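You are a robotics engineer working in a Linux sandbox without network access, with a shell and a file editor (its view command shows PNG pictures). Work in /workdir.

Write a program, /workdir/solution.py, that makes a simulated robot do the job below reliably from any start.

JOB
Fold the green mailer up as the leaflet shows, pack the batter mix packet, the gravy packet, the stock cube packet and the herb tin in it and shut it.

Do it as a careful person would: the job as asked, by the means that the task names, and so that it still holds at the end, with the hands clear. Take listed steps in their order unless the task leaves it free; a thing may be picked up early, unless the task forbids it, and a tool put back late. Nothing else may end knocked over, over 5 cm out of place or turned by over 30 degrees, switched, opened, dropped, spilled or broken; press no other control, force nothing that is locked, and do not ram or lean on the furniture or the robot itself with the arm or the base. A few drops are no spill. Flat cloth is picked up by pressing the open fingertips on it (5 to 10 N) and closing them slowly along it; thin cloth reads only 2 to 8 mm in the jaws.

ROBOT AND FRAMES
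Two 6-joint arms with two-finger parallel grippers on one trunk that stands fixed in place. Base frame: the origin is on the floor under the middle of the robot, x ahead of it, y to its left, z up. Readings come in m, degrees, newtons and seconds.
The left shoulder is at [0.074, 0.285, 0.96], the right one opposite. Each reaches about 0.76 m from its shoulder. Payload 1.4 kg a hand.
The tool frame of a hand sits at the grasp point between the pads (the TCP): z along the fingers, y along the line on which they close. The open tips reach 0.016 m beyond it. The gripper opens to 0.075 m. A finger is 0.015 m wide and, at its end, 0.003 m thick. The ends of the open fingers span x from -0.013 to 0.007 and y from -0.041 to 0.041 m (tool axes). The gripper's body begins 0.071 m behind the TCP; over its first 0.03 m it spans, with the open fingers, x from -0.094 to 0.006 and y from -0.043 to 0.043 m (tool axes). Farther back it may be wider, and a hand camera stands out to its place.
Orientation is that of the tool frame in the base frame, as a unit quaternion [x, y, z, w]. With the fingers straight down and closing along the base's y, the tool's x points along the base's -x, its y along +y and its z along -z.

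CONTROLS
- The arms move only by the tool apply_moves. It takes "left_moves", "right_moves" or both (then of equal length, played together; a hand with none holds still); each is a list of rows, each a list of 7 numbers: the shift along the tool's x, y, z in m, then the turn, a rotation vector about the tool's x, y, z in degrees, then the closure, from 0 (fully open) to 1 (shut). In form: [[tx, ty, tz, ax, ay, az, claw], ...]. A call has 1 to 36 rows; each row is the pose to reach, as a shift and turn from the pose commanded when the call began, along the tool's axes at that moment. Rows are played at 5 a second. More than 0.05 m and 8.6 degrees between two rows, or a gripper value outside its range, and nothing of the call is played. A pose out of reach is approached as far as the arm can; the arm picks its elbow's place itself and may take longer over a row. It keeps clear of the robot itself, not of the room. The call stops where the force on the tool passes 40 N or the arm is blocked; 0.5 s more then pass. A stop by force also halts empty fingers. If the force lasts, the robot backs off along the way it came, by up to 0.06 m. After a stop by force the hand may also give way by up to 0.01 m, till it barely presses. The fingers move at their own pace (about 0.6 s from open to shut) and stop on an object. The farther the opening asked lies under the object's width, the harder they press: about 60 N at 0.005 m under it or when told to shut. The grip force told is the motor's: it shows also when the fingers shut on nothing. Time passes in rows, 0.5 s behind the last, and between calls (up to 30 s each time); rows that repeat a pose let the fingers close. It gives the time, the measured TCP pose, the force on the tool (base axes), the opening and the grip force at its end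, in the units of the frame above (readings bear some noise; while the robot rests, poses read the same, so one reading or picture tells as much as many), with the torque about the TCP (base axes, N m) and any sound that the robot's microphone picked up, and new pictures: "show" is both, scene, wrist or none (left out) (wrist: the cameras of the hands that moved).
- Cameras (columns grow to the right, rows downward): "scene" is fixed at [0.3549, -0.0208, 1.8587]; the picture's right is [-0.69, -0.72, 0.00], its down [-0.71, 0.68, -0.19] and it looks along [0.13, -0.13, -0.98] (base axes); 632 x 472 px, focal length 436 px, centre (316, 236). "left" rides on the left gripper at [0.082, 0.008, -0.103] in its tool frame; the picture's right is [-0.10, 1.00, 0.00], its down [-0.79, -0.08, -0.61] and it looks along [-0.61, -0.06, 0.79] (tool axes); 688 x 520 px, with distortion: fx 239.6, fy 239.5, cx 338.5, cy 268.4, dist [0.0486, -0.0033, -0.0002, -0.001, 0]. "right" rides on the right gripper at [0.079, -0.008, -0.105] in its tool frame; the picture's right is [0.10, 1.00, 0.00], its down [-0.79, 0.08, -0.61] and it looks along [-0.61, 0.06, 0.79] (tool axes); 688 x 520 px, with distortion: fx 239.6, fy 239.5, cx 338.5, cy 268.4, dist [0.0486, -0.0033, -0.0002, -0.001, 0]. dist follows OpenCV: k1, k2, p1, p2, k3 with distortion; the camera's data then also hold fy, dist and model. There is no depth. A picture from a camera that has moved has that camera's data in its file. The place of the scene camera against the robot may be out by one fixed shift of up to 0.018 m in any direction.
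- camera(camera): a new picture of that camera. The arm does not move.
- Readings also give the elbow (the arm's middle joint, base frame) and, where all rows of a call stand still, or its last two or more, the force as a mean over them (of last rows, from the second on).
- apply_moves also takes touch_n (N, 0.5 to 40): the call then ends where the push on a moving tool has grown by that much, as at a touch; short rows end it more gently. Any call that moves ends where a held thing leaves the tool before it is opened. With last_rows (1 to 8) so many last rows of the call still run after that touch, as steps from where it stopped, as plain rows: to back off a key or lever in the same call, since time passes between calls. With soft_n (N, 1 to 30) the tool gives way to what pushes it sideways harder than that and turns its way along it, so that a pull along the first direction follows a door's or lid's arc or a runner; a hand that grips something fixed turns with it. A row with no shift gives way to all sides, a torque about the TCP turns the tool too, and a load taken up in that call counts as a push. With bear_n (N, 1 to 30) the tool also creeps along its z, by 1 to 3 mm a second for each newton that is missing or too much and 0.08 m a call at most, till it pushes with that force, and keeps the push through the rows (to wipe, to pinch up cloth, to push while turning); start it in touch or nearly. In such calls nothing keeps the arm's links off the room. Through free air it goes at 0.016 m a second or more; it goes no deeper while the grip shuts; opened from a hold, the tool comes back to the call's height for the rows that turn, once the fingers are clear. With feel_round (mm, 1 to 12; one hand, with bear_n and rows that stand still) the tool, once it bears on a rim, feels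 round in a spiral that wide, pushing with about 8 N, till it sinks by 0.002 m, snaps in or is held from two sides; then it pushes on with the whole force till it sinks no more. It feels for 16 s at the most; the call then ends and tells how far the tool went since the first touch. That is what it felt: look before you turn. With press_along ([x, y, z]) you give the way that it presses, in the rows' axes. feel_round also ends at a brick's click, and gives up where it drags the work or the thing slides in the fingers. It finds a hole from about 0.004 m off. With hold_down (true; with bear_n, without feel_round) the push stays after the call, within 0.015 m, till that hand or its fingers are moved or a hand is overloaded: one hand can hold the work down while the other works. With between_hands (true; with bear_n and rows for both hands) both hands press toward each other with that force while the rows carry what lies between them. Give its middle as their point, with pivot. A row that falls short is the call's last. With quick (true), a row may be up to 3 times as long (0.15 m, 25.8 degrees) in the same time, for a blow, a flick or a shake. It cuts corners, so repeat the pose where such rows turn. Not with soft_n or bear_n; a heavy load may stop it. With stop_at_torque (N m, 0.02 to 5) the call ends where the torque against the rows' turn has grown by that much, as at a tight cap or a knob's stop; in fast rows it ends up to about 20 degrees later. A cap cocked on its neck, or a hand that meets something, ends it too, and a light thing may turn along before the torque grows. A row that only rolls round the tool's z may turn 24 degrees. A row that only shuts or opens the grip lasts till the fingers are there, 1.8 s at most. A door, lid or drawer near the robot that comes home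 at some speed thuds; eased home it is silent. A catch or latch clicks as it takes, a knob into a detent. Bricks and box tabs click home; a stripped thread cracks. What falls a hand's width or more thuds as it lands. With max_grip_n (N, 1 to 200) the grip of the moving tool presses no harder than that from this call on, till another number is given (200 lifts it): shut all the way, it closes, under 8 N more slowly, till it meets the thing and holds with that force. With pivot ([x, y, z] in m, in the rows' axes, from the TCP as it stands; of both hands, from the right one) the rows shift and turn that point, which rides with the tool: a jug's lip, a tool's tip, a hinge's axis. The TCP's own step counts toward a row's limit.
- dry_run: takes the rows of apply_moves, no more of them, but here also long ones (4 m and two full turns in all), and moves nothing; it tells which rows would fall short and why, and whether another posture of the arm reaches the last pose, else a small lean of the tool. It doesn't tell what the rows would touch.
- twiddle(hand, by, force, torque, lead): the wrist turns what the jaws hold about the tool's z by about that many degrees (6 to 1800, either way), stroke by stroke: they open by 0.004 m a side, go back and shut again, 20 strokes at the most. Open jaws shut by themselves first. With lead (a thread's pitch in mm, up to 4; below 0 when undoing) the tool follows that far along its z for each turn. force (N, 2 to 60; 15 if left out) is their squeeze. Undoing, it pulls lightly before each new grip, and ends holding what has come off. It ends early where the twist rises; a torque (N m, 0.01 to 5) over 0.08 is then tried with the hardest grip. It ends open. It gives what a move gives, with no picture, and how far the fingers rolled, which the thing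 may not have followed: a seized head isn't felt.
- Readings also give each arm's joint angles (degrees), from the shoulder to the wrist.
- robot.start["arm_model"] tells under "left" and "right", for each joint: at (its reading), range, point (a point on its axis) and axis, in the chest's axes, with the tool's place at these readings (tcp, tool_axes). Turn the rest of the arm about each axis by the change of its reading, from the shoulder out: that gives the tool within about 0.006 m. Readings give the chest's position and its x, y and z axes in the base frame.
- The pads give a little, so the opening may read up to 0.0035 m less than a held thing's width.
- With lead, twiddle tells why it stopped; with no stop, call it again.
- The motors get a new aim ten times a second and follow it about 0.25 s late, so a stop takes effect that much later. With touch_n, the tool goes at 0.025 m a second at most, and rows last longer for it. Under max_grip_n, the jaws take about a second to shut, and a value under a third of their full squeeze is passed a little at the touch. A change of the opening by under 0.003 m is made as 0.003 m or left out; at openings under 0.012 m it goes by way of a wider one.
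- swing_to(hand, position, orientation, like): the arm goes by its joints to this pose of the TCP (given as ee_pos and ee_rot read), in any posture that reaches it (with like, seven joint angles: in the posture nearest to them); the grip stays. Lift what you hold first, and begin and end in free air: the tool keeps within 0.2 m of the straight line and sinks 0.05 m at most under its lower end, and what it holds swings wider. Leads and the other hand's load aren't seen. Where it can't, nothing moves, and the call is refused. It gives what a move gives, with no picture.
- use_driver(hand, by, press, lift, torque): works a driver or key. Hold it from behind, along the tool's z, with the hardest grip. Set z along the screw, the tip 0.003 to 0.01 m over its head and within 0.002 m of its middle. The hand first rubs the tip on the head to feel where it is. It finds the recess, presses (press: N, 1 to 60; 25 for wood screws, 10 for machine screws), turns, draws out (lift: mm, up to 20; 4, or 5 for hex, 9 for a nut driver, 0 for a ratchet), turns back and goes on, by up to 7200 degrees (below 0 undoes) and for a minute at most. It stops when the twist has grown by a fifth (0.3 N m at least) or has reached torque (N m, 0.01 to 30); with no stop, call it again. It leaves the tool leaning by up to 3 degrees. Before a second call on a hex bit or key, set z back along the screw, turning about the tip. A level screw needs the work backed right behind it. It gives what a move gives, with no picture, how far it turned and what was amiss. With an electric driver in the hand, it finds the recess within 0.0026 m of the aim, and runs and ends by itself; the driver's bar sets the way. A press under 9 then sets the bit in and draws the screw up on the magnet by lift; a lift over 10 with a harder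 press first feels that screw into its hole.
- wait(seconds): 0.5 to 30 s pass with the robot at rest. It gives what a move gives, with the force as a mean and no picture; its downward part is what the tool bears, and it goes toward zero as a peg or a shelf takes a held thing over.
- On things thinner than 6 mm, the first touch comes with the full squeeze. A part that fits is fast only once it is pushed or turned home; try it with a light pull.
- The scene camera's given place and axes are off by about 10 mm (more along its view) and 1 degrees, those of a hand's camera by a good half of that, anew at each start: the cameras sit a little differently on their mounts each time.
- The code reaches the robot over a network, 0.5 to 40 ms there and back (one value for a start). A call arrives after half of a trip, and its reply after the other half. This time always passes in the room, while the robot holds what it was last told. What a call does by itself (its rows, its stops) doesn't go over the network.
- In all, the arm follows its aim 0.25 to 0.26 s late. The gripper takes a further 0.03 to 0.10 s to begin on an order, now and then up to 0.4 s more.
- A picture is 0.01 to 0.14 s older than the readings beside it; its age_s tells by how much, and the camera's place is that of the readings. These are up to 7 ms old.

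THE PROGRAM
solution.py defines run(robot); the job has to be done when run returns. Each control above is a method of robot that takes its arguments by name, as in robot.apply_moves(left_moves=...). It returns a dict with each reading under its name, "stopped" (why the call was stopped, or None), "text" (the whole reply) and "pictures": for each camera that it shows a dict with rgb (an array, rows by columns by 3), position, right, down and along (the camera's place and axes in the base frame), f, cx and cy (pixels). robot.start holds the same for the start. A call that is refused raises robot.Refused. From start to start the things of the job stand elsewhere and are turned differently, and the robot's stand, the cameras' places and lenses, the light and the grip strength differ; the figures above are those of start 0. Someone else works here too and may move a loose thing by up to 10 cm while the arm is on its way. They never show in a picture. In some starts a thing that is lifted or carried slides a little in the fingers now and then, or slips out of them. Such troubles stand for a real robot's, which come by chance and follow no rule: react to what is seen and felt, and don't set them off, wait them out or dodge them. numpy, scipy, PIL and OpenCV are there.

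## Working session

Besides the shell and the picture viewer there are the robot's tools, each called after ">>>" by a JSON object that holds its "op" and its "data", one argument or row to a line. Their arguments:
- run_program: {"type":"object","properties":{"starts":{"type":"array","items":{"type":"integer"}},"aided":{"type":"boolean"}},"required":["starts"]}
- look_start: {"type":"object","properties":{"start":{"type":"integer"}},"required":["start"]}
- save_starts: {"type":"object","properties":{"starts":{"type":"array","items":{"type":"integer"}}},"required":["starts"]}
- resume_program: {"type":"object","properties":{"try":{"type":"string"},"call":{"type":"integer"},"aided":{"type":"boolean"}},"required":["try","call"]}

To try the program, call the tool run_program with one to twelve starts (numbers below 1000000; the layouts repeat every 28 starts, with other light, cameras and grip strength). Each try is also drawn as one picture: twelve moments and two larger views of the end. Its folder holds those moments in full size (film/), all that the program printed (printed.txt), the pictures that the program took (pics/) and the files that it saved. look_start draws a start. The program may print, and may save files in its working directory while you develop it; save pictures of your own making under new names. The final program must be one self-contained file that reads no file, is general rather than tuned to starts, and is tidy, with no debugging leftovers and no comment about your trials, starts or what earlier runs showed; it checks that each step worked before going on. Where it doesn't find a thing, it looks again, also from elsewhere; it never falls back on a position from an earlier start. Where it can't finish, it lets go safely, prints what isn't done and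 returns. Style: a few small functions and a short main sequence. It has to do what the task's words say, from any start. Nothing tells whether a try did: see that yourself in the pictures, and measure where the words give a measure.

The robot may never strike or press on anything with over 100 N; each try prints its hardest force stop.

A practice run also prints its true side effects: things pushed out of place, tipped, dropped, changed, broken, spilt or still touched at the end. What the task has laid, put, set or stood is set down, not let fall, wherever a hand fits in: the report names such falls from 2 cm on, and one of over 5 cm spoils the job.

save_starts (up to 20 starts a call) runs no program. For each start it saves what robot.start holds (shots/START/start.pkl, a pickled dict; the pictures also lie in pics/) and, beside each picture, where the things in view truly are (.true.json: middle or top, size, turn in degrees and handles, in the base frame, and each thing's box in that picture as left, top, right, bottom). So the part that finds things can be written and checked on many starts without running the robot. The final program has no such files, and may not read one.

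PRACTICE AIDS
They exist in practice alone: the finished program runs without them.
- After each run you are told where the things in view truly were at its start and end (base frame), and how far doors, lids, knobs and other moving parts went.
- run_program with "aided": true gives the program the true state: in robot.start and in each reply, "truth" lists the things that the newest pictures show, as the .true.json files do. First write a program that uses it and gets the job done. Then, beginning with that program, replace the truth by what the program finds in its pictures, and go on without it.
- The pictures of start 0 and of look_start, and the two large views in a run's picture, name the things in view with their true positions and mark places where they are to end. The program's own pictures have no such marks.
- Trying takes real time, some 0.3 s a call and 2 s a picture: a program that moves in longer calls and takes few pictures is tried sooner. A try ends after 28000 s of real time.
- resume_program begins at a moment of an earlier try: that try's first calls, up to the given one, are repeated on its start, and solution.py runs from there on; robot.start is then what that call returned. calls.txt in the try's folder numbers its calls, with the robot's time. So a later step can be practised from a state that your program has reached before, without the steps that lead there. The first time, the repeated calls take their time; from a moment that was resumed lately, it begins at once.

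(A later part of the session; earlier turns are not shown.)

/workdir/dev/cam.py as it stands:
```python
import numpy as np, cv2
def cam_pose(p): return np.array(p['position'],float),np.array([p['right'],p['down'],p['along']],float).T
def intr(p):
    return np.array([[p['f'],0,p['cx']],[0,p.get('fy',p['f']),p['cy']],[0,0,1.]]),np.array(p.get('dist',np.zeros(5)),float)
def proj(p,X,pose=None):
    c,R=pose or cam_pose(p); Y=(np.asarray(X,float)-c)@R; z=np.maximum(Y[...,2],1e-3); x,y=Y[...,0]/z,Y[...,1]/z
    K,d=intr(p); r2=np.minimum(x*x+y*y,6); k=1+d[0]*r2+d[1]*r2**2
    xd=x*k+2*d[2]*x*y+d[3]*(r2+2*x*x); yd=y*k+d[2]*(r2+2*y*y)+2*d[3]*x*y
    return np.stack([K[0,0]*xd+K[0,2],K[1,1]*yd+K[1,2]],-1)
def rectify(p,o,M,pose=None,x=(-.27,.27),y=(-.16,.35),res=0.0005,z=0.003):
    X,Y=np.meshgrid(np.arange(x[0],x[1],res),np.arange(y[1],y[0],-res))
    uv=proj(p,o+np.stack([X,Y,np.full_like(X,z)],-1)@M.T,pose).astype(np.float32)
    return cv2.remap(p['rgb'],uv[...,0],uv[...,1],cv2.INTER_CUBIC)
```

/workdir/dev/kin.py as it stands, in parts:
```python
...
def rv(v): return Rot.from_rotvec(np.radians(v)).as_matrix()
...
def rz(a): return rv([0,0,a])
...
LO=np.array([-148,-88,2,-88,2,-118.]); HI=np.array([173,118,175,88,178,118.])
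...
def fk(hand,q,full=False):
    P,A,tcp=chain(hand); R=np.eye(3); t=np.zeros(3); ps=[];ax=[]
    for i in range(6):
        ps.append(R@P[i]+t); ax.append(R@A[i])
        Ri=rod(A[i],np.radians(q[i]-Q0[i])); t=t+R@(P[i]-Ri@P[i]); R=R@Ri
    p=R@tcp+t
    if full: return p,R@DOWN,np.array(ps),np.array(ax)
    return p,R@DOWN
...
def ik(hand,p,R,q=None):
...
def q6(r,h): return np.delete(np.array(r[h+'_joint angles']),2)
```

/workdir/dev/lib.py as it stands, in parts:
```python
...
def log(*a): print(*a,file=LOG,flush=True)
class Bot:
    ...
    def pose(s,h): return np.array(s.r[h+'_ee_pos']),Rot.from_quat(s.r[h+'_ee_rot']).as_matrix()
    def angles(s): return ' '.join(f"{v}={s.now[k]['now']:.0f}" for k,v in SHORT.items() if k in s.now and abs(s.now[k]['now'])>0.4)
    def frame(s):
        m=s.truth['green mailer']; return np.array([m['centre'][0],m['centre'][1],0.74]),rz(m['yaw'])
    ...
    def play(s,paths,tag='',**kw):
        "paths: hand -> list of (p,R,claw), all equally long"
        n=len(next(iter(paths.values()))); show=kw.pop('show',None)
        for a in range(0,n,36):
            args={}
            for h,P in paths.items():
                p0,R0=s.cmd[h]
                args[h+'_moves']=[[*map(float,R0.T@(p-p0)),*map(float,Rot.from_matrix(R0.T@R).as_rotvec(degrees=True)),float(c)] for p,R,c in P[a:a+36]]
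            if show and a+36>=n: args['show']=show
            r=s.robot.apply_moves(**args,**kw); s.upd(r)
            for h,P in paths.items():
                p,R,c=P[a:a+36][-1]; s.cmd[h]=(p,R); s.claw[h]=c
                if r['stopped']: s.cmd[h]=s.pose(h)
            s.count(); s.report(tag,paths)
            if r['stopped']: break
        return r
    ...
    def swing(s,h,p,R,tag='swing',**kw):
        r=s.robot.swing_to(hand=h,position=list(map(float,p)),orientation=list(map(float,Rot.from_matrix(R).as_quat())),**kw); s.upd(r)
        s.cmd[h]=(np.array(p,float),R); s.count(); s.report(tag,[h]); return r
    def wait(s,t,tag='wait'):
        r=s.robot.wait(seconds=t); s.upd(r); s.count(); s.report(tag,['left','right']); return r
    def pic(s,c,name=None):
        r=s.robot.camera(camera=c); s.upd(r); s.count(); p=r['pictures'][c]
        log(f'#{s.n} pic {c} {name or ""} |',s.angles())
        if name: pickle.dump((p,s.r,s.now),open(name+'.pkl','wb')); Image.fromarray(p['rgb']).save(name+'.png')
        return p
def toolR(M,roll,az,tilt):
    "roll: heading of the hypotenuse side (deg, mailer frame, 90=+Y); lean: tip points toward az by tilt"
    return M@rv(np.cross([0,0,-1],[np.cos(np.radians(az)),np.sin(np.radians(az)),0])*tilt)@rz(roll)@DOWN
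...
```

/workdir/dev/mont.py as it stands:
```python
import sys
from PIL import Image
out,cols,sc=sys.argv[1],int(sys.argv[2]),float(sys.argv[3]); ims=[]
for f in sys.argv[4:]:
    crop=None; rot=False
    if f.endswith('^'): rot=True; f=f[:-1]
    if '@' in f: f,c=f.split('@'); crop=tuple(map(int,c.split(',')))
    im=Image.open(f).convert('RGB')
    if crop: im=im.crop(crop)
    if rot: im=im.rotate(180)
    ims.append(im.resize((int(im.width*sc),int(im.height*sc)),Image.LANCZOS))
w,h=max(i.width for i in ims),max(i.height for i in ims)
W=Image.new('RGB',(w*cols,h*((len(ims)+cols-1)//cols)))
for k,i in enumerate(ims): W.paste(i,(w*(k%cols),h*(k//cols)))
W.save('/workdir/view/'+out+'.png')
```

```bash
cd /workdir/dev; python3 - <<'E'
from fit0 import *
from errfit import grav
E
python3 - <<'E' 2>&1 | tail -30
import sys; sys.path.insert(0,'/workdir/dev')
from fit0 import *
def grav(h,q):
    p,R,ps,ax=fk(h,q,True)
    ms=[(1.2,(ps[1]+ps[2])/2,2),(1.0,(ps[2]+ps[3])/2,3),(0.45,ps[4],4),(0.4,ps[5],5),(0.6,p+R@[-0.04,0,-0.11],6)]
    return np.array([sum(m*9.81*np.cross(c-ps[i],[0,0,-1])@ax[i] for m,c,l in ms if l>i) for i in range(6)])
n=1
for h in('left','right'):
    E=[];T=[];G=[];D=[];prev=None
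    for k in range(22):
        n+=2
        p,r,t=pickle.load(open(f'/workdir/runs/008_start21/c_{h}_{k}.pkl','rb'))
        cmd,_=pickle.load(open(f'/workdir/runs/008_start21/st/{n}.pkl','rb'))
        q=q6(r,h); qc,_=ik(h,*cmd[h],q)
        if prev is not None:
            E.append(q-qc); T.append(jac(h,q).T@np.r_[r[h+'_mean force'] if h+'_mean force' in r else r[h+'_contact_force'],r[h+'_ft_torque']]); G.append(grav(h,q)); D.append(qc-prev)
        prev=qc
    n+=1
    E,T,G,D=map(np.array,(E,T,G,D))
    for j in range(6):
        A=np.c_[E[:,j],np.ones(len(E))]; x=np.linalg.lstsq(A,T[:,j],rcond=None)[0]
        m=abs(D[:,j])>12
        A2=np.c_[np.sign(D[:,j]),np.sign(D[:,j])*abs(G[:,j]),np.ones(len(E))][m]; y=np.linalg.lstsq(A2,E[m,j],rcond=None)[0]
        print(h,j,'kp Nm/rad',round(np.degrees(x[0]),1),'res',np.std(A@x-T[:,j]).round(2),'| fric',y.round(2),np.std(A2@y-E[m,j]).round(2))
E
```

```text
mount [ 0.0785  0.0083 -0.1049] [0.0002 0.0002 0.0001]
left [] rms [2.49 2.57 2.78 1.31 1.47 1.  ] 
   off [ 0.72 -1.96  3.53 -4.48  0.79 -0.44] cam [ 0.8 -0.3 -1.8 -0.7 -0.5  0.1] g [0. 0. 0. 0. 0. 0.] d [0. 0. 0. 0. 0. 0.] s [0. 0. 0. 0. 0. 0.]
left ['g'] rms [1.79 2.34 1.6  1.35 1.53 0.84] 
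   off [ 0.72 -5.33  3.98 -4.49  0.81 -0.48] cam [ 0.1  0.6  1.9 -0.6 -0.4  0. ] g [0.   0.25 0.05 0.07 0.94 0.24] d [0. 0. 0. 0. 0. 0.] s [0. 0. 0. 0. 0. 0.]
left ['d'] rms [2.11 2.29 2.5  1.23 1.32 0.69] 
   off [ 0.75 -2.65  4.13 -4.6   0.87 -0.44] cam [ 0.2  0.3  0.2 -0.6 -0.4  0. ] g [ 0. -0. -0. -0.  0. -0.] d [-0.06  0.14 -0.22 -0.12 -0.09 -0.15] s [0. 0. 0. 0. 0. 0.]
left ['s'] rms [2.48 2.57 2.75 1.41 1.44 0.85] 
   off [ 0.73 -1.71  3.11 -4.08  0.84 -0.4 ] cam [ 0.9 -0.3 -1.9 -0.7 -0.6  0.1] g [ 0. -0. -0.  0. -0. -0.] d [-0.  0.  0. -0.  0.  0.] s [-0.   -0.19  0.35 -0.35 -0.08  1.12]
left ['g', 's'] rms [1.75 2.34 1.58 1.43 1.49 0.71] 
   off [ 0.72 -4.79  3.56 -4.55  0.81 -0.44] cam [ 0.2  0.6  2.  -0.6 -0.4  0. ] g [0.   0.25 0.05 0.07 0.69 0.06] d [ 0. -0. -0.  0. -0. -0.] s [-0.   -0.53  0.4   0.12  0.05  1.12]
left ['g', 'd', 's'] rms [1.71 2.18 1.59 1.43 1.44 0.62] 
   off [ 0.78 -4.62  4.04 -4.43  0.85 -0.4 ] cam [ 0.1  0.7  1.1 -0.5 -0.4 -0. ] g [ 0.    0.24 -0.03 -0.23  0.84  0.03] d [-0.06 -0.15 -0.21 -0.1  -0.07 -0.12] s [-0.   -0.51  0.45 -0.06  0.01  0.62]
[[ 0.  11.1  5.1  0.6 -0.   0. ]
 [ 0.  10.   4.7  0.1  0.2 -0. ]
 [ 0.  11.6  5.3  0.5 -0.   0. ]
 [ 0.   7.   5.2  1.   0.1 -0. ]
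 [ 0.   5.7  5.   0.7  0.2  0. ]
 [ 0.   9.7  5.   0.7  0.2 -0. ]]
mount [ 0.0801 -0.0086 -0.105 ] [0.0002 0.0002 0.0002]
right [] rms [1.52 2.11 1.52 0.63 0.68 0.62] 
   off [-0.48  1.59 -2.29  3.07  0.51 -1.43] cam [ 2.9  1.7  1.2 -0.3  0.3 -0.4] g [0. 0. 0. 0. 0. 0.] d [0. 0. 0. 0. 0. 0.] s [0. 0. 0. 0. 0. 0.]
right ['g'] rms [1.4  2.12 1.47 0.63 0.55 0.63] 
   off [-0.48  2.11 -2.56  2.8   0.49 -1.44] cam [ 3.   1.7  1.5 -0.3  0.2 -0.4] g [-0.   -0.04  0.02  0.66 -0.18  0.02] d [0. 0. 0. 0. 0. 0.] s [0. 0. 0. 0. 0. 0.]
right ['d'] rms [1.1  1.54 1.39 0.64 0.57 0.65] 
   off [-0.48  2.05 -2.69  3.12  0.41 -1.49] cam [ 3.   1.3 -0.8 -0.2  0.2 -0.4] g [ 0.  0. -0.  0. -0. -0.] d [-0.21  0.1   0.22  0.04 -0.05 -0.09] s [0. 0. 0. 0. 0. 0.]
right ['s'] rms [1.5  2.09 1.52 0.69 0.66 0.63] 
   off [-0.48  1.49 -2.07  2.71  0.5  -1.43] cam [ 2.8  1.6  0.7 -0.3  0.3 -0.4] g [-0. -0. -0. -0. -0.  0.] d [-0. -0.  0.  0.  0. -0.] s [ 0.    0.17 -0.23  0.3  -0.09  0.16]
right ['g', 's'] rms [1.4  2.1  1.46 0.66 0.55 0.63] 
   off [-0.48  1.93 -2.35  2.53  0.48 -1.44] cam [ 3.   1.7  1.4 -0.3  0.2 -0.4] g [ 0.   -0.04  0.03  0.64  0.24  0.01] d [-0.  0. -0.  0.  0.  0.] s [-0.    0.21 -0.26  0.28 -0.09  0.14]
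right ['g', 'd', 's'] rms [1.01 1.51 1.16 0.66 0.56 0.64] 
   off [-0.46  3.15 -2.86  2.69  0.45 -1.49] cam [ 3.1  1.3 -0.7 -0.2  0.1 -0.4] g [ 0.   -0.13  0.07  0.36  0.2  -0.01] d [-0.22  0.2   0.21  0.05 -0.02 -0.11] s [ 0.    0.35 -0.32  0.3   0.04 -0.29]
[[ 0.  11.6  5.5  0.7  0.1 -0. ]
 [ 0.  11.5  5.3  0.9 -0.1  0. ]
 [ 0.  10.2  4.7  0.9  0.1 -0. ]
 [ 0.  10.1  4.9  0.7 -0.2 -0. ]
 [ 0.  12.1  5.6  0.7 -0.1 -0. ]
 [ 0.   9.1  5.   0.7 -0.   0. ]]
left 0 kp Nm/rad -3.2 res 0.15 | fric [-0.22  0.   -0.02] 0.24
left 1 kp Nm/rad -8.3 res 0.12 | fric [-0.81 -0.08  0.21] 0.44
left 2 kp Nm/rad 27.4 res 0.43 | fric [ 0.12 -0.21  0.21] 0.74
left 3 kp Nm/rad -9.8 res 0.5 | fric [-0.22 -0.85 -0.2 ] 0.55
left 4 kp Nm/rad 2.4 res 0.06 | fric [-0.69 -0.25  0.07] 0.08
left 5 kp Nm/rad 1.6 res 0.05 | fric [ -0.58 -17.99   0.09] 0.19
right 0 kp Nm/rad 3.7 res 0.2 | fric [ 0.05  0.   -0.04] 0.27
right 1 kp Nm/rad -8.2 res 0.27 | fric [-3.4   0.2  -0.25] 0.87
right 2 kp Nm/rad 31.5 res 0.42 | fric [ 2.53 -0.62  0.14] 1.03
right 3 kp Nm/rad -23.3 res 0.51 | fric [-0.83  0.03 -0.22] 0.67
right 4 kp Nm/rad 1.4 res 0.07 | fric [-0.67 -0.53 -0.11] 0.1
right 5 kp Nm/rad 2.5 res 0.07 | fric [ -0.77 -15.2   -0.09] 0.15
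```

```bash
cd /workdir/dev; cat >> kin.py <<'E'
def grav(h,q):
    p,R,ps,ax=fk(h,q,True)
    ms=[(1.2,(ps[1]+ps[2])/2,2),(1.0,(ps[2]+ps[3])/2,3),(0.45,ps[4],4),(0.4,ps[5],5),(0.6,p+R@[-0.04,0,-0.11],6)]
    return np.array([sum(m*9.81*np.cross(c-ps[i],[0,0,-1])@ax[i] for m,c,l in ms if l>i) for i in range(6)])
E
cat >> lib.py <<'E'
CAL21={'left':(np.array([0.72,-5.33,3.98,-4.49,0.81,-0.48]),np.array([0,.25,.05,.07,.94,.24])),
       'right':(np.array([-0.48,2.11,-2.56,2.8,0.49,-1.44]),np.array([0,-.04,.02,.66,-.18,.02]))}
TIP=np.array([-0.003,0,0.016])
def lean(roll,az=0,tilt=0): return toolR(np.eye(3),roll,az,tilt)
class Bot2(Bot):
    "works in the mailer frame, in mm, with the fingertip's true place"
    def __init__(s,robot,state=None,cal=CAL21):
        Bot.__init__(s,robot); s.cal=cal; s.o,s.M=s.frame()
        s.q={h:q6(s.r,h) for h in cal}; s.dir={h:np.zeros(6) for h in cal}; s.aim={h:s.tipm(h) for h in cal}; s.ff=1
        if state:
            s.cmd,s.claw,s.q,s.dir,s.aim,s.o,s.M=pickle.load(open(state,'rb')); s.n=int(os.path.basename(state)[:-4])
    def count(s):
        s.n+=1; os.makedirs('st',exist_ok=True); pickle.dump((s.cmd,s.claw,s.q,s.dir,s.aim,s.o,s.M),open(f'st/{s.n}.pkl','wb'))
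    def dq(s,h,q): return s.cal[h][0]+s.cal[h][1]*grav(h,q)
    def tipm(s,h):
        q=ik(h,*s.pose(h),q6(s.r,h))[0]; p,R=fk(h,q+s.dq(h,q)); return s.M.T@(p+R@TIP-s.o)*1000,s.M.T@R
    def solve(s,h,P,R,q):
        R=s.M@R; qt,e=ik(h,s.o+s.M@np.array(P)/1000-R@TIP,R,None if q is None else q+s.dq(h,q))
        q=qt-s.cal[h][0]; q=qt-s.dq(h,q)
        if e>1e-3 or np.any(q<LO+1) or np.any(q>HI-1): log('   IK!',h,np.round(P),round(e,4),q.round())
        return q
    def report(s,tag,hands):
        t=f"#{s.n} {tag}"
        for h in hands:
            P,R=s.tipm(h); e=P-s.aim[h][0]; er=Rot.from_matrix(R@s.aim[h][1].T).as_rotvec(degrees=True)
            f=lambda v:' '.join(str(int(round(x))) for x in v)
            t+=f" | {h[0]}({f(P)}) e({f(e)}) r({f(er)}) F({f(s.M.T@s.r[h+'_contact_force'])}) g{s.r[h+'_finger_gap']*1000:.0f}"
        m=s.now.get('green mailer')
        if m:
            d=s.M.T@(np.array(m['centre'])-s.o)*1000; y=m['yaw']-np.degrees(np.arctan2(s.M[1,0],s.M[0,0]))
            t+=f" | M({d[0]:.0f} {d[1]:.0f} {d[2]:.0f} y{y:.0f} t{m['tilt']})"
        log(t,s.angles(),('STOP '+str(s.r['stopped'])) if s.r['stopped'] else '',[f'{k}:{v}' for k,v in s.r.items() if 'sound' in k or 'heard' in k] or '')
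    def mv(s,tag='',step=25,turn=5,hold=1,left=None,right=None,**kw):
        W={h:w if isinstance(w,list) else [w] for h,w in(('left',left),('right',right)) if w is not None}
        cur={h:(*s.aim[h],s.claw[h]) for h in W}; paths={h:[] for h in W}
        for i in range(max(len(w) for w in W.values())):
            tg={h:tuple(c if v is None else v for v,c in zip(w[min(i,len(w)-1)],cur[h])) for h,w in W.items()}
            d={h:Rot.from_matrix(cur[h][1].T@tg[h][1]).as_rotvec(degrees=True) for h in W}
            n=int(np.ceil(max([1]+[max(np.linalg.norm(np.array(tg[h][0])-cur[h][0])/step,np.linalg.norm(d[h])/turn) for h in W])-1e-6))
            for h in W:
                for k in range(1,n+1):
                    f=k/n; paths[h].append((cur[h][0]+f*(np.array(tg[h][0])-cur[h][0]),cur[h][1]@rv(f*d[h]),cur[h][2]+f*(tg[h][2]-cur[h][2])))
                cur[h]=paths[h][-1]
        rows={}
        for h in W:
            rows[h]=[]
            for P,R,c in paths[h]+[paths[h][-1]]*hold:
                q=s.solve(h,P,R,s.q[h]); s.dir[h]=np.clip(s.dir[h]+np.clip((q-s.q[h])/0.3,-1,1),-1,1); s.q[h]=q
                g=np.abs(grav(h,q)); fr=np.array([.35,.7+.08*g[1],1.0,.9,.7,.7])
                rows[h].append((*fk(h,np.clip(q+s.ff*fr*s.dir[h],LO,HI)),c))
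            s.aim[h]=cur[h][:2]
        return s.play(rows,tag,**kw)
    def jump(s,h,P,R,tag='jump'):
        q=s.solve(h,P,R,None); s.q[h]=q; s.dir[h]=np.zeros(6); s.aim[h]=(np.array(P,float),R)
        return s.swing(h,*fk(h,q),tag,like=list(map(float,np.insert(q,2,0))))
def cosd(a): return np.cos(np.radians(a))
def sind(a): return np.sin(np.radians(a))
E
cd ..; cat > solution.py <<'E'
import sys; sys.path.insert(0,'/workdir/dev')
from lib import *
def run(robot):
    b=Bot2(robot); b.M=rz(-101.3)
    Rr=lean(120,170,30); Rl=lean(180,90,30)
    b.jump('left',(-50,-150,120),Rl)
    b.jump('right',(70,0,120),Rr)
    b.mv(left=((-50,-142,20),Rl,1),right=((70,0,20),Rr,1),hold=2)
    b.mv('hold',step=5,right=((70,0,-12),Rr,1))
    for z in (8,3,0,-4):
        b.mv(f'z{z}',step=3,left=((-50,-142,z),Rl,1))
    b.pic('left','a'); b.pic('scene','s0')
    for y in (-134,-130,-126):
        b.mv(f'y{y}',step=3,left=((-50,y,-3),Rl,1))
    for a in (10,20,30,45,60,75,90):
        b.mv(f'a{a}',step=4,left=((-50,-66-58*cosd(a),58*sind(a)),Rl,1))
    b.pic('scene','s1')
    b.mv('back',left=((-50,-130,60),Rl,1),step=10,hold=2)
    b.wait(2); b.wait(10); b.wait(30)
    b.pic('scene','s2')
E
python3 dev/mock.py 21; grep IK /tmp/mock/log.txt
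```

```text
mock done 26 calls 24 s
```

>>> {"op": "run_program", "data": {
  "starts": [21],
  "aided": true
}}

```text
start 21: the program ran to its end; ended at 72 s after 26 calls; force stops 5, the hardest at 66 N; side effects: kit box is still touched; picture: runs/009_start21/film.png
truly, at the start (base frame, m): green mailer middle [0.414, 0.092, 0.741], turned -101.0 degrees; batter mix packet middle [0.533, -0.244, 0.755], turned -33.0 degrees; green mailer inside top [0.418, 0.091, 0.743], turned -101.0 degrees; gravy packet middle [0.489, -0.304, 0.754], turned -38.0 degrees; stock cube packet middle [0.445, -0.363, 0.753], turned -34.0 degrees; herb tin middle [0.401, -0.423, 0.754], turned -39.0 degrees; green mailer right front ear middle [0.291, -0.021, 0.741], turned to -0.0 degrees (shut 90.0, open 0.0); green mailer front wall middle [0.317, 0.112, 0.741], turned to 0.0 degrees (shut 90.0, open 0.0); green mailer right outer wall middle [0.386, -0.046, 0.741], turned to 0.0 degrees (shut 90.0, open 0.0); green mailer right wall top middle [0.378, -0.081, 0.741], turned to 0.0 degrees (shut 90.0, open 0.0); green mailer right inner wall middle [0.371, -0.116, 0.741], turned to 0.0 degrees (shut 90.0, open 0.0); green mailer right back ear middle [0.483, -0.06, 0.741], turned to 0.0 degrees (shut 90.0, open 0.0); small steel tray middle [0.469, -0.331, 0.746], turned -36.0 degrees; green mailer left front ear middle [0.345, 0.243, 0.741], turned to -0.0 degrees (shut 90.0, open 0.0); green mailer back wall middle [0.511, 0.072, 0.741], turned to -0.0 degrees (shut 90.0, open 0.0); green mailer left outer wall middle [0.442, 0.23, 0.741], turned to 0.0 degrees (shut 90.0, open 0.0)
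truly, at the end (base frame, m): green mailer middle [0.417, 0.097, 0.741], turned -102.0 degrees; batter mix packet middle [0.533, -0.244, 0.755], turned -33.0 degrees; green mailer inside top [0.42, 0.096, 0.743], turned -102.0 degrees; gravy packet middle [0.489, -0.304, 0.754], turned -38.0 degrees; stock cube packet middle [0.445, -0.363, 0.753], turned -34.0 degrees; herb tin middle [0.401, -0.423, 0.754], turned -39.0 degrees; green mailer right outer wall middle [0.388, -0.041, 0.742], turned to 0.0 degrees (shut 90.0, open 0.0); green mailer front wall middle [0.32, 0.117, 0.742], turned to 0.0 degrees (shut 90.0, open 0.0); green mailer right wall top middle [0.381, -0.077, 0.742], turned to -0.0 degrees (shut 90.0, open 0.0); green mailer right front ear middle [0.293, -0.016, 0.742], turned to 0.0 degrees (shut 90.0, open 0.0); green mailer right back ear middle [0.485, -0.055, 0.742], turned to 0.0 degrees (shut 90.0, open 0.0); green mailer left front ear middle [0.348, 0.249, 0.742], turned to 0.0 degrees (shut 90.0, open 0.0); green mailer back wall middle [0.514, 0.076, 0.741], turned to -0.0 degrees (shut 90.0, open 0.0); green mailer right inner wall middle [0.374, -0.111, 0.742], turned to -0.0 degrees (shut 90.0, open 0.0); green mailer left outer wall middle [0.445, 0.235, 0.741], turned to -0.0 degrees (shut 90.0, open 0.0); green mailer right lid wing middle [0.586, -0.062, 0.742], turned to 0.0 degrees (shut 90.0, open 0.0)
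truly, parts that move: green mailer right front ear turns from 90 (shut) to 0 (open) degrees: -0 at the start, -0 to -0 on the way, 0 at the end; green mailer front wall turns from 90 (shut) to 0 (open) degrees: 0 at the start, 0 to 0 on the way, 0 at the end; green mailer right outer wall turns from 90 (shut) to 0 (open) degrees: 0 at the start, 0 to 0 on the way, 0 at the end; green mailer right wall top turns from 90 (shut) to 0 (open) degrees: 0 at the start, 0 to 0 on the way, -0 at the end; green mailer right inner wall turns from 90 (shut) to 0 (open) degrees: 0 at the start, 0 to 0 on the way, -0 at the end; green mailer right back ear turns from 90 (shut) to 0 (open) degrees: 0 at the start, 0 to 0 on the way, 0 at the end; green mailer left front ear turns from 90 (shut) to 0 (open) degrees: -0 at the start, -0 to -0 on the way, 0 at the end; green mailer back wall turns from 90 (shut) to 0 (open) degrees: -0 at the start, -0 to -0 on the way, -0 at the end
```

```bash
cd /workdir/runs; cd $(ls | tail -1); pwd; cat log.txt
```

```text
/workdir/runs/009_start21
#1 jump | l(-48 -159 117) e(2 -9 -3) r(-2 1 -3) F(1 0 2) g75 | M(0 0 1 y0 t0)   
#2 jump | r(88 -17 109) e(18 -17 -11) r(-2 -5 2) F(1 -1 0) g75 | M(0 0 1 y0 t0)   
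#3  | l(-50 -150 13) e(0 -8 -7) r(-1 0 0) F(1 0 1) g0 | r(72 -3 17) e(2 -3 -3) r(0 -1 1) F(0 1 0) g0 | M(0 0 1 y0 t0)   
#4 hold | r(66 -2 5) e(-4 -2 17) r(0 1 1) F(3 -1 10) g0 | M(-4 1 1 y-1 t0)   
#5 z8 | l(-52 -150 6) e(-2 -8 -2) r(-1 0 0) F(-3 -6 14) g0 | M(-4 1 1 y-1 t0)   
#6 z3 | l(-52 -150 6) e(-2 -8 3) r(0 0 0) F(-8 -16 30) g0 | M(-4 1 1 y-1 t0)   
#7 z0 | l(-52 -149 7) e(-2 -7 7) r(2 -1 0) F(-1 -1 2) g0 | M(-4 1 1 y-1 t0)  STOP stopped in row 2 (left hand): the force on the tool passed its limit at 44 N (the readings are from after the stop); the commanded pose is now the measured one 
#8 z-4 | l(-52 -149 8) e(-2 -7 12) r(2 -1 0) F(0 -1 2) g0 | M(-5 2 1 y-1 t0)  STOP stopped in row 3 (left hand): the force on the tool passed its limit at 56 N (the readings are from after the stop); the commanded pose is now the measured one 
#9 pic left a | 
#10 pic scene s0 | 
#11 y-134 | l(-52 -149 8) e(-2 -15 11) r(2 -1 0) F(-1 -3 3) g0 | M(-5 2 1 y-1 t0)  STOP stopped in row 3 (left hand): the force on the tool passed its limit at 51 N (the readings are from after the stop); the commanded pose is now the measured one 
#12 y-130 | l(-51 -147 8) e(-1 -17 11) r(1 -1 0) F(-1 -3 4) g0 | M(-5 2 1 y-1 t0)  STOP stopped in row 3 (left hand): the force on the tool passed its limit at 66 N (the readings are from after the stop); the commanded pose is now the measured one 
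#13 y-126 | l(-52 -146 7) e(-2 -20 10) r(1 -1 0) F(-1 -3 7) g0 | M(-5 2 1 y-1 t0)  STOP stopped in row 3 (left hand): the force on the tool passed its limit at 49 N (the readings are from after the stop); the commanded pose is now the measured one 
#14 a10 | l(-46 -122 14) e(4 1 4) r(0 -1 -1) F(0 -1 -2) g0 | M(-5 2 1 y-1 t0)   
#15 a20 | l(-48 -121 24) e(2 0 4) r(0 0 0) F(1 -1 -3) g0 | M(-5 2 1 y-1 t0)   
#16 a30 | l(-49 -116 32) e(1 0 3) r(0 0 0) F(0 0 -2) g0 | M(-5 2 1 y-1 t0)   
#17 a45 | l(-49 -107 44) e(1 0 3) r(0 0 0) F(1 1 -1) g0 | M(-5 2 1 y-1 t0)   
#18 a60 | l(-49 -96 54) e(1 -1 4) r(0 0 0) F(0 1 -2) g0 | M(-5 2 1 y-1 t0)   
#19 a75 | l(-49 -83 58) e(1 -2 2) r(0 0 0) F(0 -2 1) g0 | M(-5 2 1 y-1 t0)   
#20 a90 | l(-51 -68 60) e(-1 -2 2) r(0 0 0) F(1 -1 1) g0 | M(-5 2 1 y-1 t0)   
#21 pic scene s1 | 
#22 back | l(-52 -133 61) e(-2 -3 1) r(0 0 0) F(-1 1 0) g0 | M(-5 2 1 y-1 t0)   
#23 wait | l(-52 -133 61) e(-2 -3 1) r(0 0 0) F(0 2 0) g0 | r(65 -1 8) e(-5 -1 20) r(0 2 1) F(-1 0 0) g0 | M(-5 2 1 y-1 t0)   
#24 wait | l(-52 -133 61) e(-2 -3 1) r(0 0 0) F(0 1 -2) g0 | r(65 -1 8) e(-5 -1 20) r(0 2 1) F(0 0 0) g0 | M(-5 2 1 y-1 t0)   
#25 wait | l(-52 -133 61) e(-2 -3 1) r(0 0 0) F(-1 1 -1) g0 | r(65 -1 8) e(-5 -1 20) r(0 2 1) F(0 1 1) g0 | M(-5 2 1 y-1 t0)   
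#26 pic scene s2 | 
```

```bash
cd /workdir; python3 - <<'E'
import sys; sys.path.insert(0,'dev')
from cam import *; from kin import *
import pickle
from PIL import Image
ims=[]
for st in (3,9,18,11,17,20):
    p=pickle.load(open(f'shots/{st}/start.pkl','rb'))['pictures']['scene']; im=p['rgb'].copy()
    x0,x1,y,z0,z1=-0.12,0.13,0.45,0.81,0.86
    for z in (z0,z1):
        cv2.polylines(im,[proj(p,[[x0,-y,z],[x1,-y,z],[x1,y,z],[x0,y,z]]).round().astype(np.int32)],True,(255,255,0) if z==z1 else (255,0,0))
    ims.append(im)
Image.fromarray(np.vstack([np.hstack(ims[:3]),np.hstack(ims[3:])])).save('view/a.png')
E
cd runs/009_start21;  python3 ../../dev/mont.py b 2 1 a.png^ s0.png
```

```text
(no output)
```

View /workdir/view/a.png

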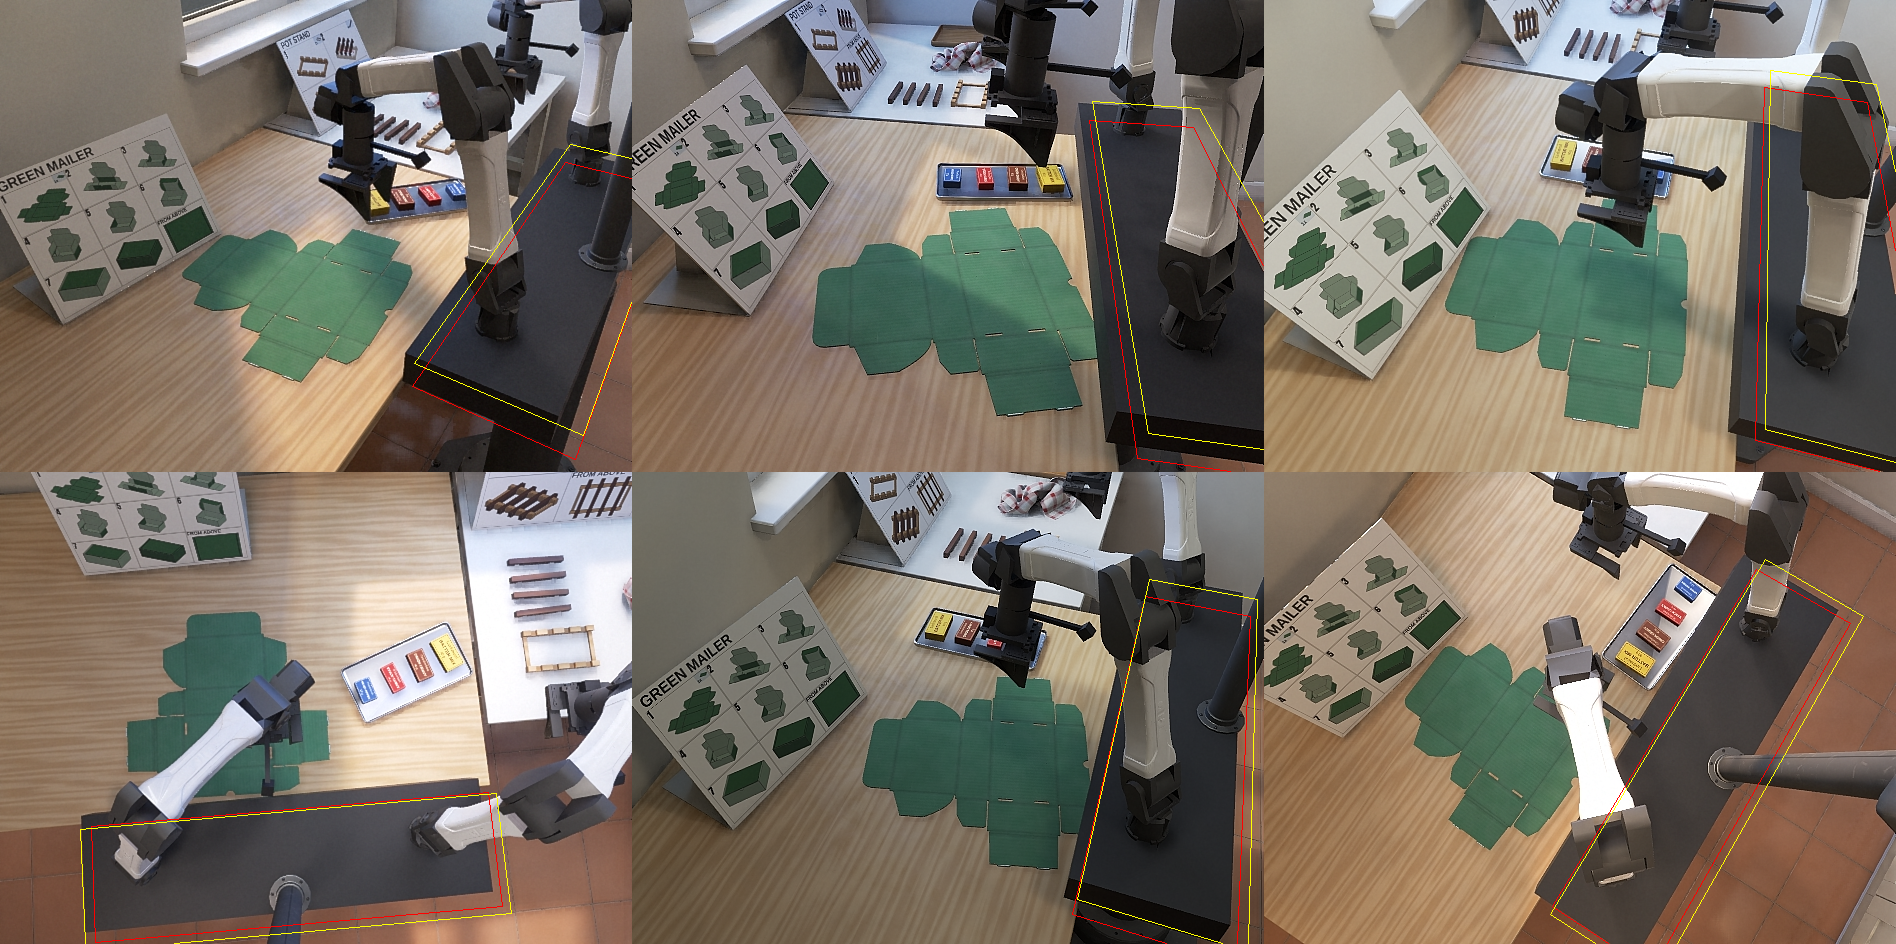

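```bash
cd /workdir; cat >> dev/cam.py <<'E'
def ray(p,uv,pose=None):
    c,R=pose or cam_pose(p); K,d=intr(p)
    n=cv2.undistortPoints(np.array(uv,float).reshape(-1,1,2),K,d).reshape(-1,2); v=np.c_[n,np.ones(len(n))]@R.T
    return c,v/np.linalg.norm(v,axis=1,keepdims=True)
def onplane(p,uv,z,pose=None):
    c,v=ray(p,uv,pose); return c+v*((z-c[2])/v[:,2:])
E
python3 - <<'E'
import sys; sys.path.insert(0,'dev')
from cam import *; from kin import *
import pickle,json
from PIL import Image
P=lambda st:pickle.load(open(f'shots/{st}/start.pkl','rb'))['pictures']['scene']
for z in (0.86,0.89):
  print(z)
  for st,uv in ((3,[(405,353),(558,412)]),(9,[(1077-632,105),(1105-632,412)]),(18,[(1729-1264,417)]),(11,[(81,815-472),(478,778-472),(492,891-472)]),(17,[(1066-632,879-472),(1230-632,922-472)]),(20,[(1535-1264,892-472),(1837-1264,610-472)])):
    print(st,onplane(P(st),uv,z)[:,:2].round(3).tolist())
# top views of all layouts
ims=[]
for st in range(28):
    p=P(st); im=rectify(p,np.array([0,0,.74]),rz(-90),x=(-.65,.55),y=(0.05,1.05),res=0.0045).copy()
    for x in (0.16,0.4,0.6,0.8): cv2.line(im,(0,int((1.05-x)/.0045)),(300,int((1.05-x)/.0045)),(0,0,255),1)
    for y in (0,0.3,-0.3): cv2.line(im,(int((.65-y)/.0045),0),(int((.65-y)/.0045),300),(0,0,255),1)
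    cv2.putText(im,str(st),(3,18),0,0.6,(255,255,0),2); ims.append(im)
Image.fromarray(np.vstack([np.hstack(ims[i:i+7]) for i in range(0,28,7)])).save('view/a.png')
E
```

```text
0.86
3 [[0.152, 0.437], [-0.081, 0.428]]
9 [[0.168, -0.421], [0.173, 0.431]]
18 [[0.179, 0.445]]
11 [[0.16, 0.448], [0.166, -0.414], [-0.073, -0.415]]
17 [[0.153, 0.422], [-0.094, 0.412]]
20 [[0.179, 0.431], [-0.064, -0.432]]
0.89
3 [[0.14, 0.466], [-0.083, 0.457]]
9 [[0.175, -0.349], [0.181, 0.452]]
18 [[0.186, 0.457]]
11 [[0.163, 0.433], [0.168, -0.405], [-0.064, -0.406]]
17 [[0.153, 0.44], [-0.085, 0.431]]
20 [[0.181, 0.422], [-0.055, -0.413]]
```

View /workdir/view/a.png

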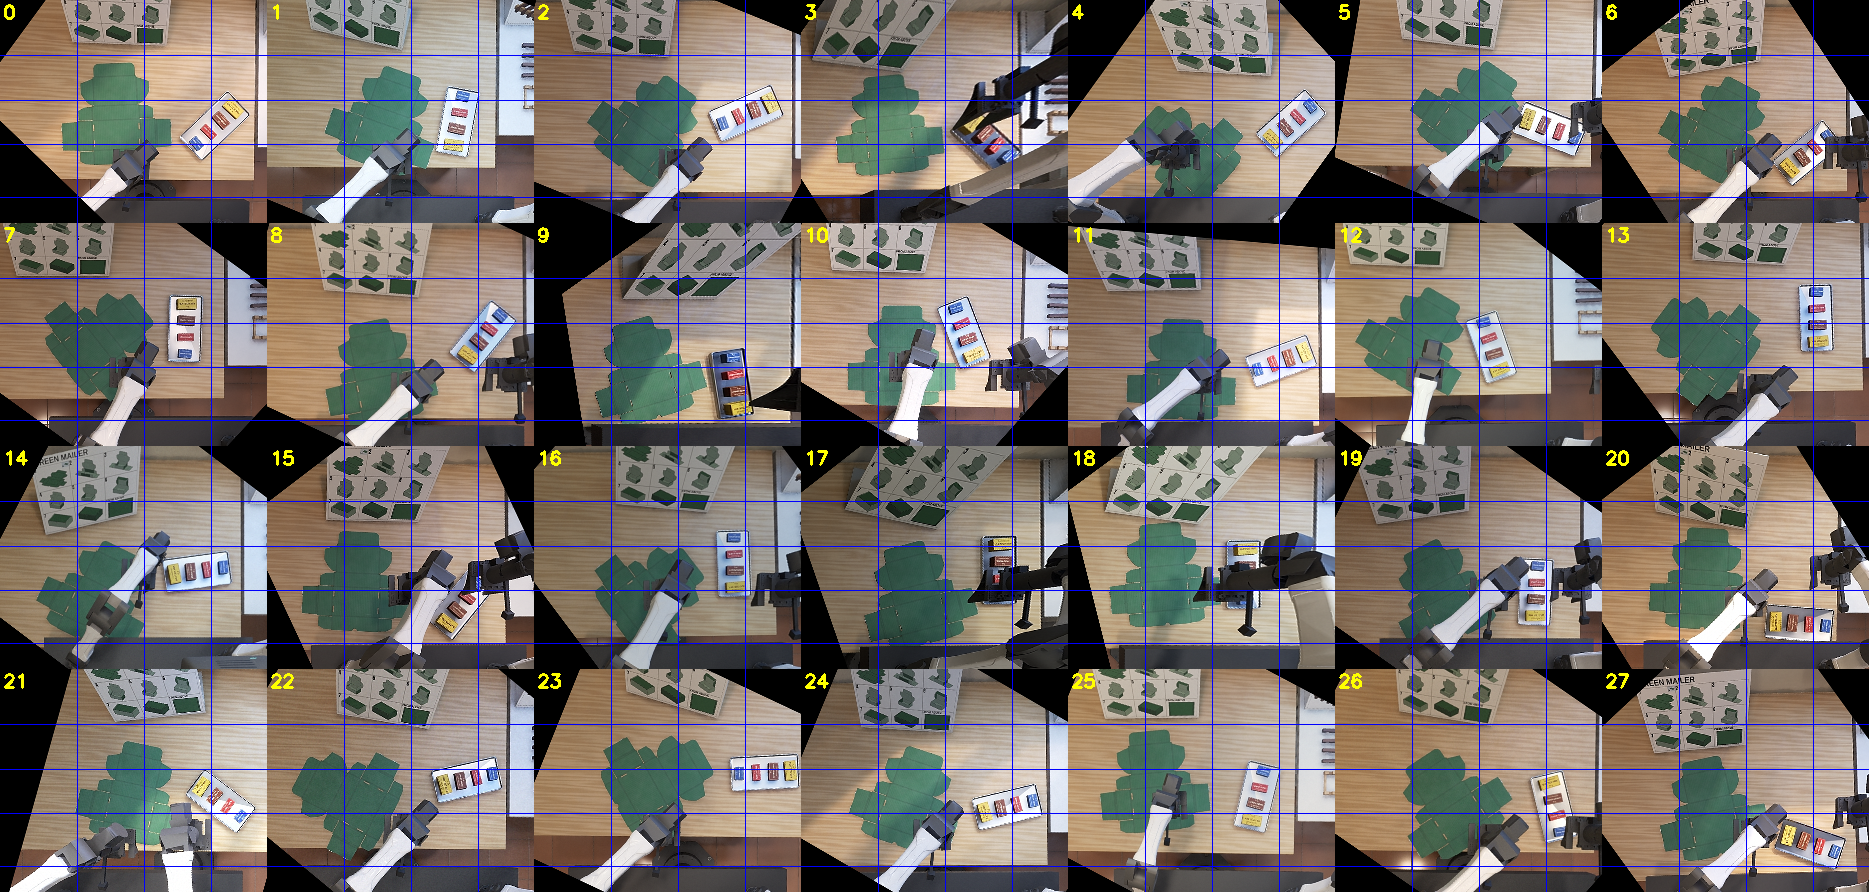

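```bash
cd /workdir; python3 - <<'E'
import re
s=open('dev/lib.py').read()
s=s.replace("""                if r['stopped']: s.cmd[h]=s.pose(h)
""","""            if r['stopped']: s.resync()
""")
s=s.replace("""    def count(s):
        s.n+=1; os.makedirs('st',exist_ok=True); pickle.dump((s.cmd,s.claw),""","""    def resync(s):
        for h in s.cmd: s.cmd[h]=s.pose(h)
    def count(s):
        s.n+=1; os.makedirs('st',exist_ok=True); pickle.dump((s.cmd,s.claw),""")
s=s.replace("""    def dq(s,h,q):""","""    def resync(s):
        for h in s.cmd: s.cmd[h]=s.pose(h); s.q[h]=q6(s.r,h); s.dir[h]=np.zeros(6); s.aim[h]=s.tipm(h)
    def dq(s,h,q):""")
s=s.replace("""        return q
    def report""","""        c=clear(h,qt)
        if c<0.01: log('   PLATFORM!',h,np.round(P),round(c,3))
        return q
    def report""")
s=s.replace("CAL21=","""def clear(h,q):
    p,R,ps,ax=fk(h,q,True)
    S=[(ps[3],.045),(ps[4],.04),(ps[5],.04),(p+R@[-.044,0,-.12],.04),(p+R@[-.044,0,-.085],.06),(p+R@[.082,0,-.105],.02)]
    return min(np.linalg.norm(np.maximum(0,np.maximum(np.array([-.07,-.43,.84])-c,c-np.array([.17,.43,.89]))))-r for c,r in S)
CAL21=""")
open('dev/lib.py','w').write(s)
E
cat > solution.py <<'E'
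import sys; sys.path.insert(0,'/workdir/dev')
from lib import *
def run(robot):
    b=Bot2(robot); b.M=rz(-101.3)
    Rr=lean(120,170,30); Rl=lean(180,90,15)
    b.jump('left',(-50,-150,120),Rl)
    b.jump('right',(70,0,120),Rr)
    b.mv(left=((-50,-142,20),Rl,1),right=((70,0,20),Rr,1),hold=2)
    b.mv('hold',step=5,right=((70,0,-12),Rr,1))
    for z in (8,3,0,-4):
        b.mv(f'z{z}',step=3,left=((-50,-142,z),Rl,1))
    b.pic('left','a'); b.pic('scene','s0')
    for y in (-134,-130,-126):
        b.mv(f'y{y}',step=3,left=((-50,y,-3),Rl,1))
    for a in (10,20,30,45,60,75,90):
        b.mv(f'a{a}',step=4,left=((-50,-66-58*cosd(a),58*sind(a)),Rl,1))
    b.pic('scene','s1')
    b.mv('back',left=((-50,-130,60),Rl,1),step=10,hold=2)
    b.wait(2); b.wait(10); b.wait(30)
    b.pic('scene','s2')
E
python3 dev/mock.py 21; grep '!' /tmp/mock/log.txt | head
```

```text
mock done 26 calls 24 s
```

>>> {"op": "run_program", "data": {
  "starts": [21],
  "aided": true
}}

```text
start 21: the program ran to its end; ended at 72 s after 26 calls; force stops 0; side effects: kit box is still touched; picture: runs/010_start21/film.png
truly, at the start (base frame, m): green mailer middle [0.414, 0.092, 0.741], turned -101.0 degrees; batter mix packet middle [0.533, -0.244, 0.755], turned -33.0 degrees; green mailer inside top [0.418, 0.091, 0.743], turned -101.0 degrees; gravy packet middle [0.489, -0.304, 0.754], turned -38.0 degrees; stock cube packet middle [0.445, -0.363, 0.753], turned -34.0 degrees; herb tin middle [0.401, -0.423, 0.754], turned -39.0 degrees; green mailer right front ear middle [0.291, -0.021, 0.741], turned to -0.0 degrees (shut 90.0, open 0.0); green mailer front wall middle [0.317, 0.112, 0.741], turned to 0.0 degrees (shut 90.0, open 0.0); green mailer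 right outer wall middle [0.386, -0.046, 0.741], turned to 0.0 degrees (shut 90.0, open 0.0); green mailer right wall top middle [0.378, -0.081, 0.741], turned to 0.0 degrees (shut 90.0, open 0.0); green mailer right inner wall middle [0.371, -0.116, 0.741], turned to 0.0 degrees (shut 90.0, open 0.0); green mailer right back ear middle [0.483, -0.06, 0.741], turned to 0.0 degrees (shut 90.0, open 0.0); small steel tray middle [0.469, -0.331, 0.746], turned -36.0 degrees; green mailer left front ear middle [0.345, 0.243, 0.741], turned to -0.0 degrees (shut 90.0, open 0.0); green mailer back wall middle [0.511, 0.072, 0.741], turned to -0.0 degrees (shut 90.0, open 0.0); green mailer left outer wall middle [0.442, 0.23, 0.741], turned to 0.0 degrees (shut 90.0, open 0.0)
truly, at the end (base frame, m): green mailer middle [0.417, 0.097, 0.741], turned -102.0 degrees; batter mix packet middle [0.533, -0.244, 0.755], turned -33.0 degrees; green mailer inside top [0.421, 0.096, 0.743], turned -102.0 degrees; gravy packet middle [0.489, -0.304, 0.754], turned -38.0 degrees; stock cube packet middle [0.445, -0.363, 0.753], turned -34.0 degrees; herb tin middle [0.401, -0.423, 0.754], turned -39.0 degrees; green mailer right outer wall middle [0.388, -0.041, 0.742], turned to 0.0 degrees (shut 90.0, open 0.0); green mailer front wall middle [0.32, 0.117, 0.742], turned to 0.0 degrees (shut 90.0, open 0.0); green mailer right wall top middle [0.381, -0.077, 0.742], turned to -0.0 degrees (shut 90.0, open 0.0); green mailer right front ear middle [0.294, -0.016, 0.742], turned to -0.0 degrees (shut 90.0, open 0.0); green mailer right back ear middle [0.485, -0.055, 0.742], turned to 0.0 degrees (shut 90.0, open 0.0); green mailer left front ear middle [0.348, 0.249, 0.742], turned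 to 0.0 degrees (shut 90.0, open 0.0); green mailer back wall middle [0.514, 0.076, 0.741], turned to -0.0 degrees (shut 90.0, open 0.0); green mailer right inner wall middle [0.374, -0.111, 0.742], turned to -0.0 degrees (shut 90.0, open 0.0); green mailer left outer wall middle [0.445, 0.235, 0.741], turned to -0.0 degrees (shut 90.0, open 0.0); green mailer right lid wing middle [0.586, -0.062, 0.742], turned to 0.0 degrees (shut 90.0, open 0.0)
truly, parts that move: green mailer right front ear turns from 90 (shut) to 0 (open) degrees: -0 at the start, -0 to -0 on the way, -0 at the end; green mailer front wall turns from 90 (shut) to 0 (open) degrees: 0 at the start, 0 to 0 on the way, 0 at the end; green mailer right outer wall turns from 90 (shut) to 0 (open) degrees: 0 at the start, 0 to 0 on the way, 0 at the end; green mailer right wall top turns from 90 (shut) to 0 (open) degrees: 0 at the start, 0 to 0 on the way, -0 at the end; green mailer right inner wall turns from 90 (shut) to 0 (open) degrees: 0 at the start, 0 to 0 on the way, -0 at the end; green mailer right back ear turns from 90 (shut) to 0 (open) degrees: 0 at the start, 0 to 0 on the way, 0 at the end; green mailer left front ear turns from 90 (shut) to 0 (open) degrees: -0 at the start, -0 to -0 on the way, 0 at the end; green mailer back wall turns from 90 (shut) to 0 (open) degrees: -0 at the start, -0 to -0 on the way, -0 at the end
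```

```bash
cd /workdir/runs; cd $(ls | tail -1); pwd; cat log.txt
```

```text
/workdir/runs/010_start21
#1 jump | l(-49 -161 118) e(1 -11 -2) r(-3 1 -3) F(1 0 2) g75 | M(0 0 1 y0 t0)   
#2 jump | r(89 -18 108) e(19 -18 -12) r(-2 -5 2) F(1 -1 0) g75 | M(0 0 1 y0 t0)   
#3  | l(-50 -149 14) e(0 -7 -6) r(-1 0 0) F(1 0 0) g0 | r(72 -2 16) e(2 -2 -4) r(0 -1 1) F(-1 1 0) g0 | M(0 0 1 y0 t0)   
#4 hold | r(67 -2 5) e(-3 -2 17) r(0 1 1) F(3 -1 10) g0 | M(-3 1 1 y-1 t0)   
#5 z8 | l(-50 -147 4) e(0 -5 -4) r(-1 0 0) F(1 1 1) g0 | M(-3 1 1 y-1 t0)   
#6 z3 | l(-50 -147 4) e(0 -5 1) r(-1 0 0) F(-2 -3 11) g0 | M(-3 1 1 y-1 t0)   
#7 z0 | l(-50 -147 3) e(0 -5 3) r(-1 0 0) F(-4 -7 22) g0 | M(-3 1 1 y-1 t0)   
#8 z-4 | l(-50 -148 2) e(0 -6 6) r(-1 -1 -1) F(-6 -7 30) g0 | M(-4 1 1 y-1 t0)   
#9 pic left a | 
#10 pic scene s0 | 
#11 y-134 | l(-49 -147 3) e(1 -13 6) r(-3 -1 -1) F(-5 -9 29) g0 | M(-4 1 1 y-1 t0)   
#12 y-130 | l(-49 -147 2) e(1 -17 5) r(-4 -1 -1) F(-6 -11 32) g0 | M(-4 1 1 y-1 t0)   
#13 y-126 | l(-49 -148 2) e(1 -22 5) r(-5 -1 -1) F(-6 -12 33) g0 | M(-4 1 1 y-1 t0)   
#14 a10 | l(-49 -128 10) e(1 -5 0) r(-1 -1 -1) F(0 0 -1) g0 | M(-4 1 1 y-1 t0)   
#15 a20 | l(-48 -121 21) e(2 -1 2) r(0 -1 -1) F(0 0 -1) g0 | M(-4 1 1 y-1 t0)   
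#16 a30 | l(-47 -117 29) e(3 -1 0) r(0 -1 -1) F(1 0 -2) g0 | M(-4 1 1 y-1 t0)   
#17 a45 | l(-46 -108 41) e(4 -1 0) r(0 -1 0) F(1 0 -1) g0 | M(-4 1 1 y-1 t0)   
#18 a60 | l(-46 -96 51) e(4 -1 1) r(0 -1 0) F(0 0 -1) g0 | M(-4 1 1 y-1 t0)   
#19 a75 | l(-46 -83 56) e(4 -2 0) r(0 -1 0) F(-1 -2 1) g0 | M(-4 1 1 y-1 t0)   
#20 a90 | l(-48 -68 57) e(2 -2 -1) r(0 0 0) F(0 -1 0) g0 | M(-4 1 1 y-1 t0)   
#21 pic scene s1 | 
#22 back | l(-50 -129 60) e(0 1 0) r(0 0 0) F(0 0 -1) g0 | M(-4 1 1 y-1 t0)   
#23 wait | l(-50 -129 60) e(0 1 0) r(0 0 0) F(0 1 -1) g0 | r(65 -1 5) e(-5 -1 17) r(0 2 1) F(3 -2 10) g0 | M(-4 1 1 y-1 t0)   
#24 wait | l(-50 -129 60) e(0 1 0) r(0 0 0) F(0 1 0) g0 | r(65 -1 5) e(-5 -1 17) r(0 2 1) F(3 -1 9) g0 | M(-4 1 1 y-1 t0)   
#25 wait | l(-50 -129 60) e(0 1 0) r(0 0 0) F(1 2 0) g0 | r(65 -1 5) e(-5 -1 17) r(0 2 1) F(3 0 10) g0 | M(-5 2 1 y-1 t0)   
#26 pic scene s2 | 
```

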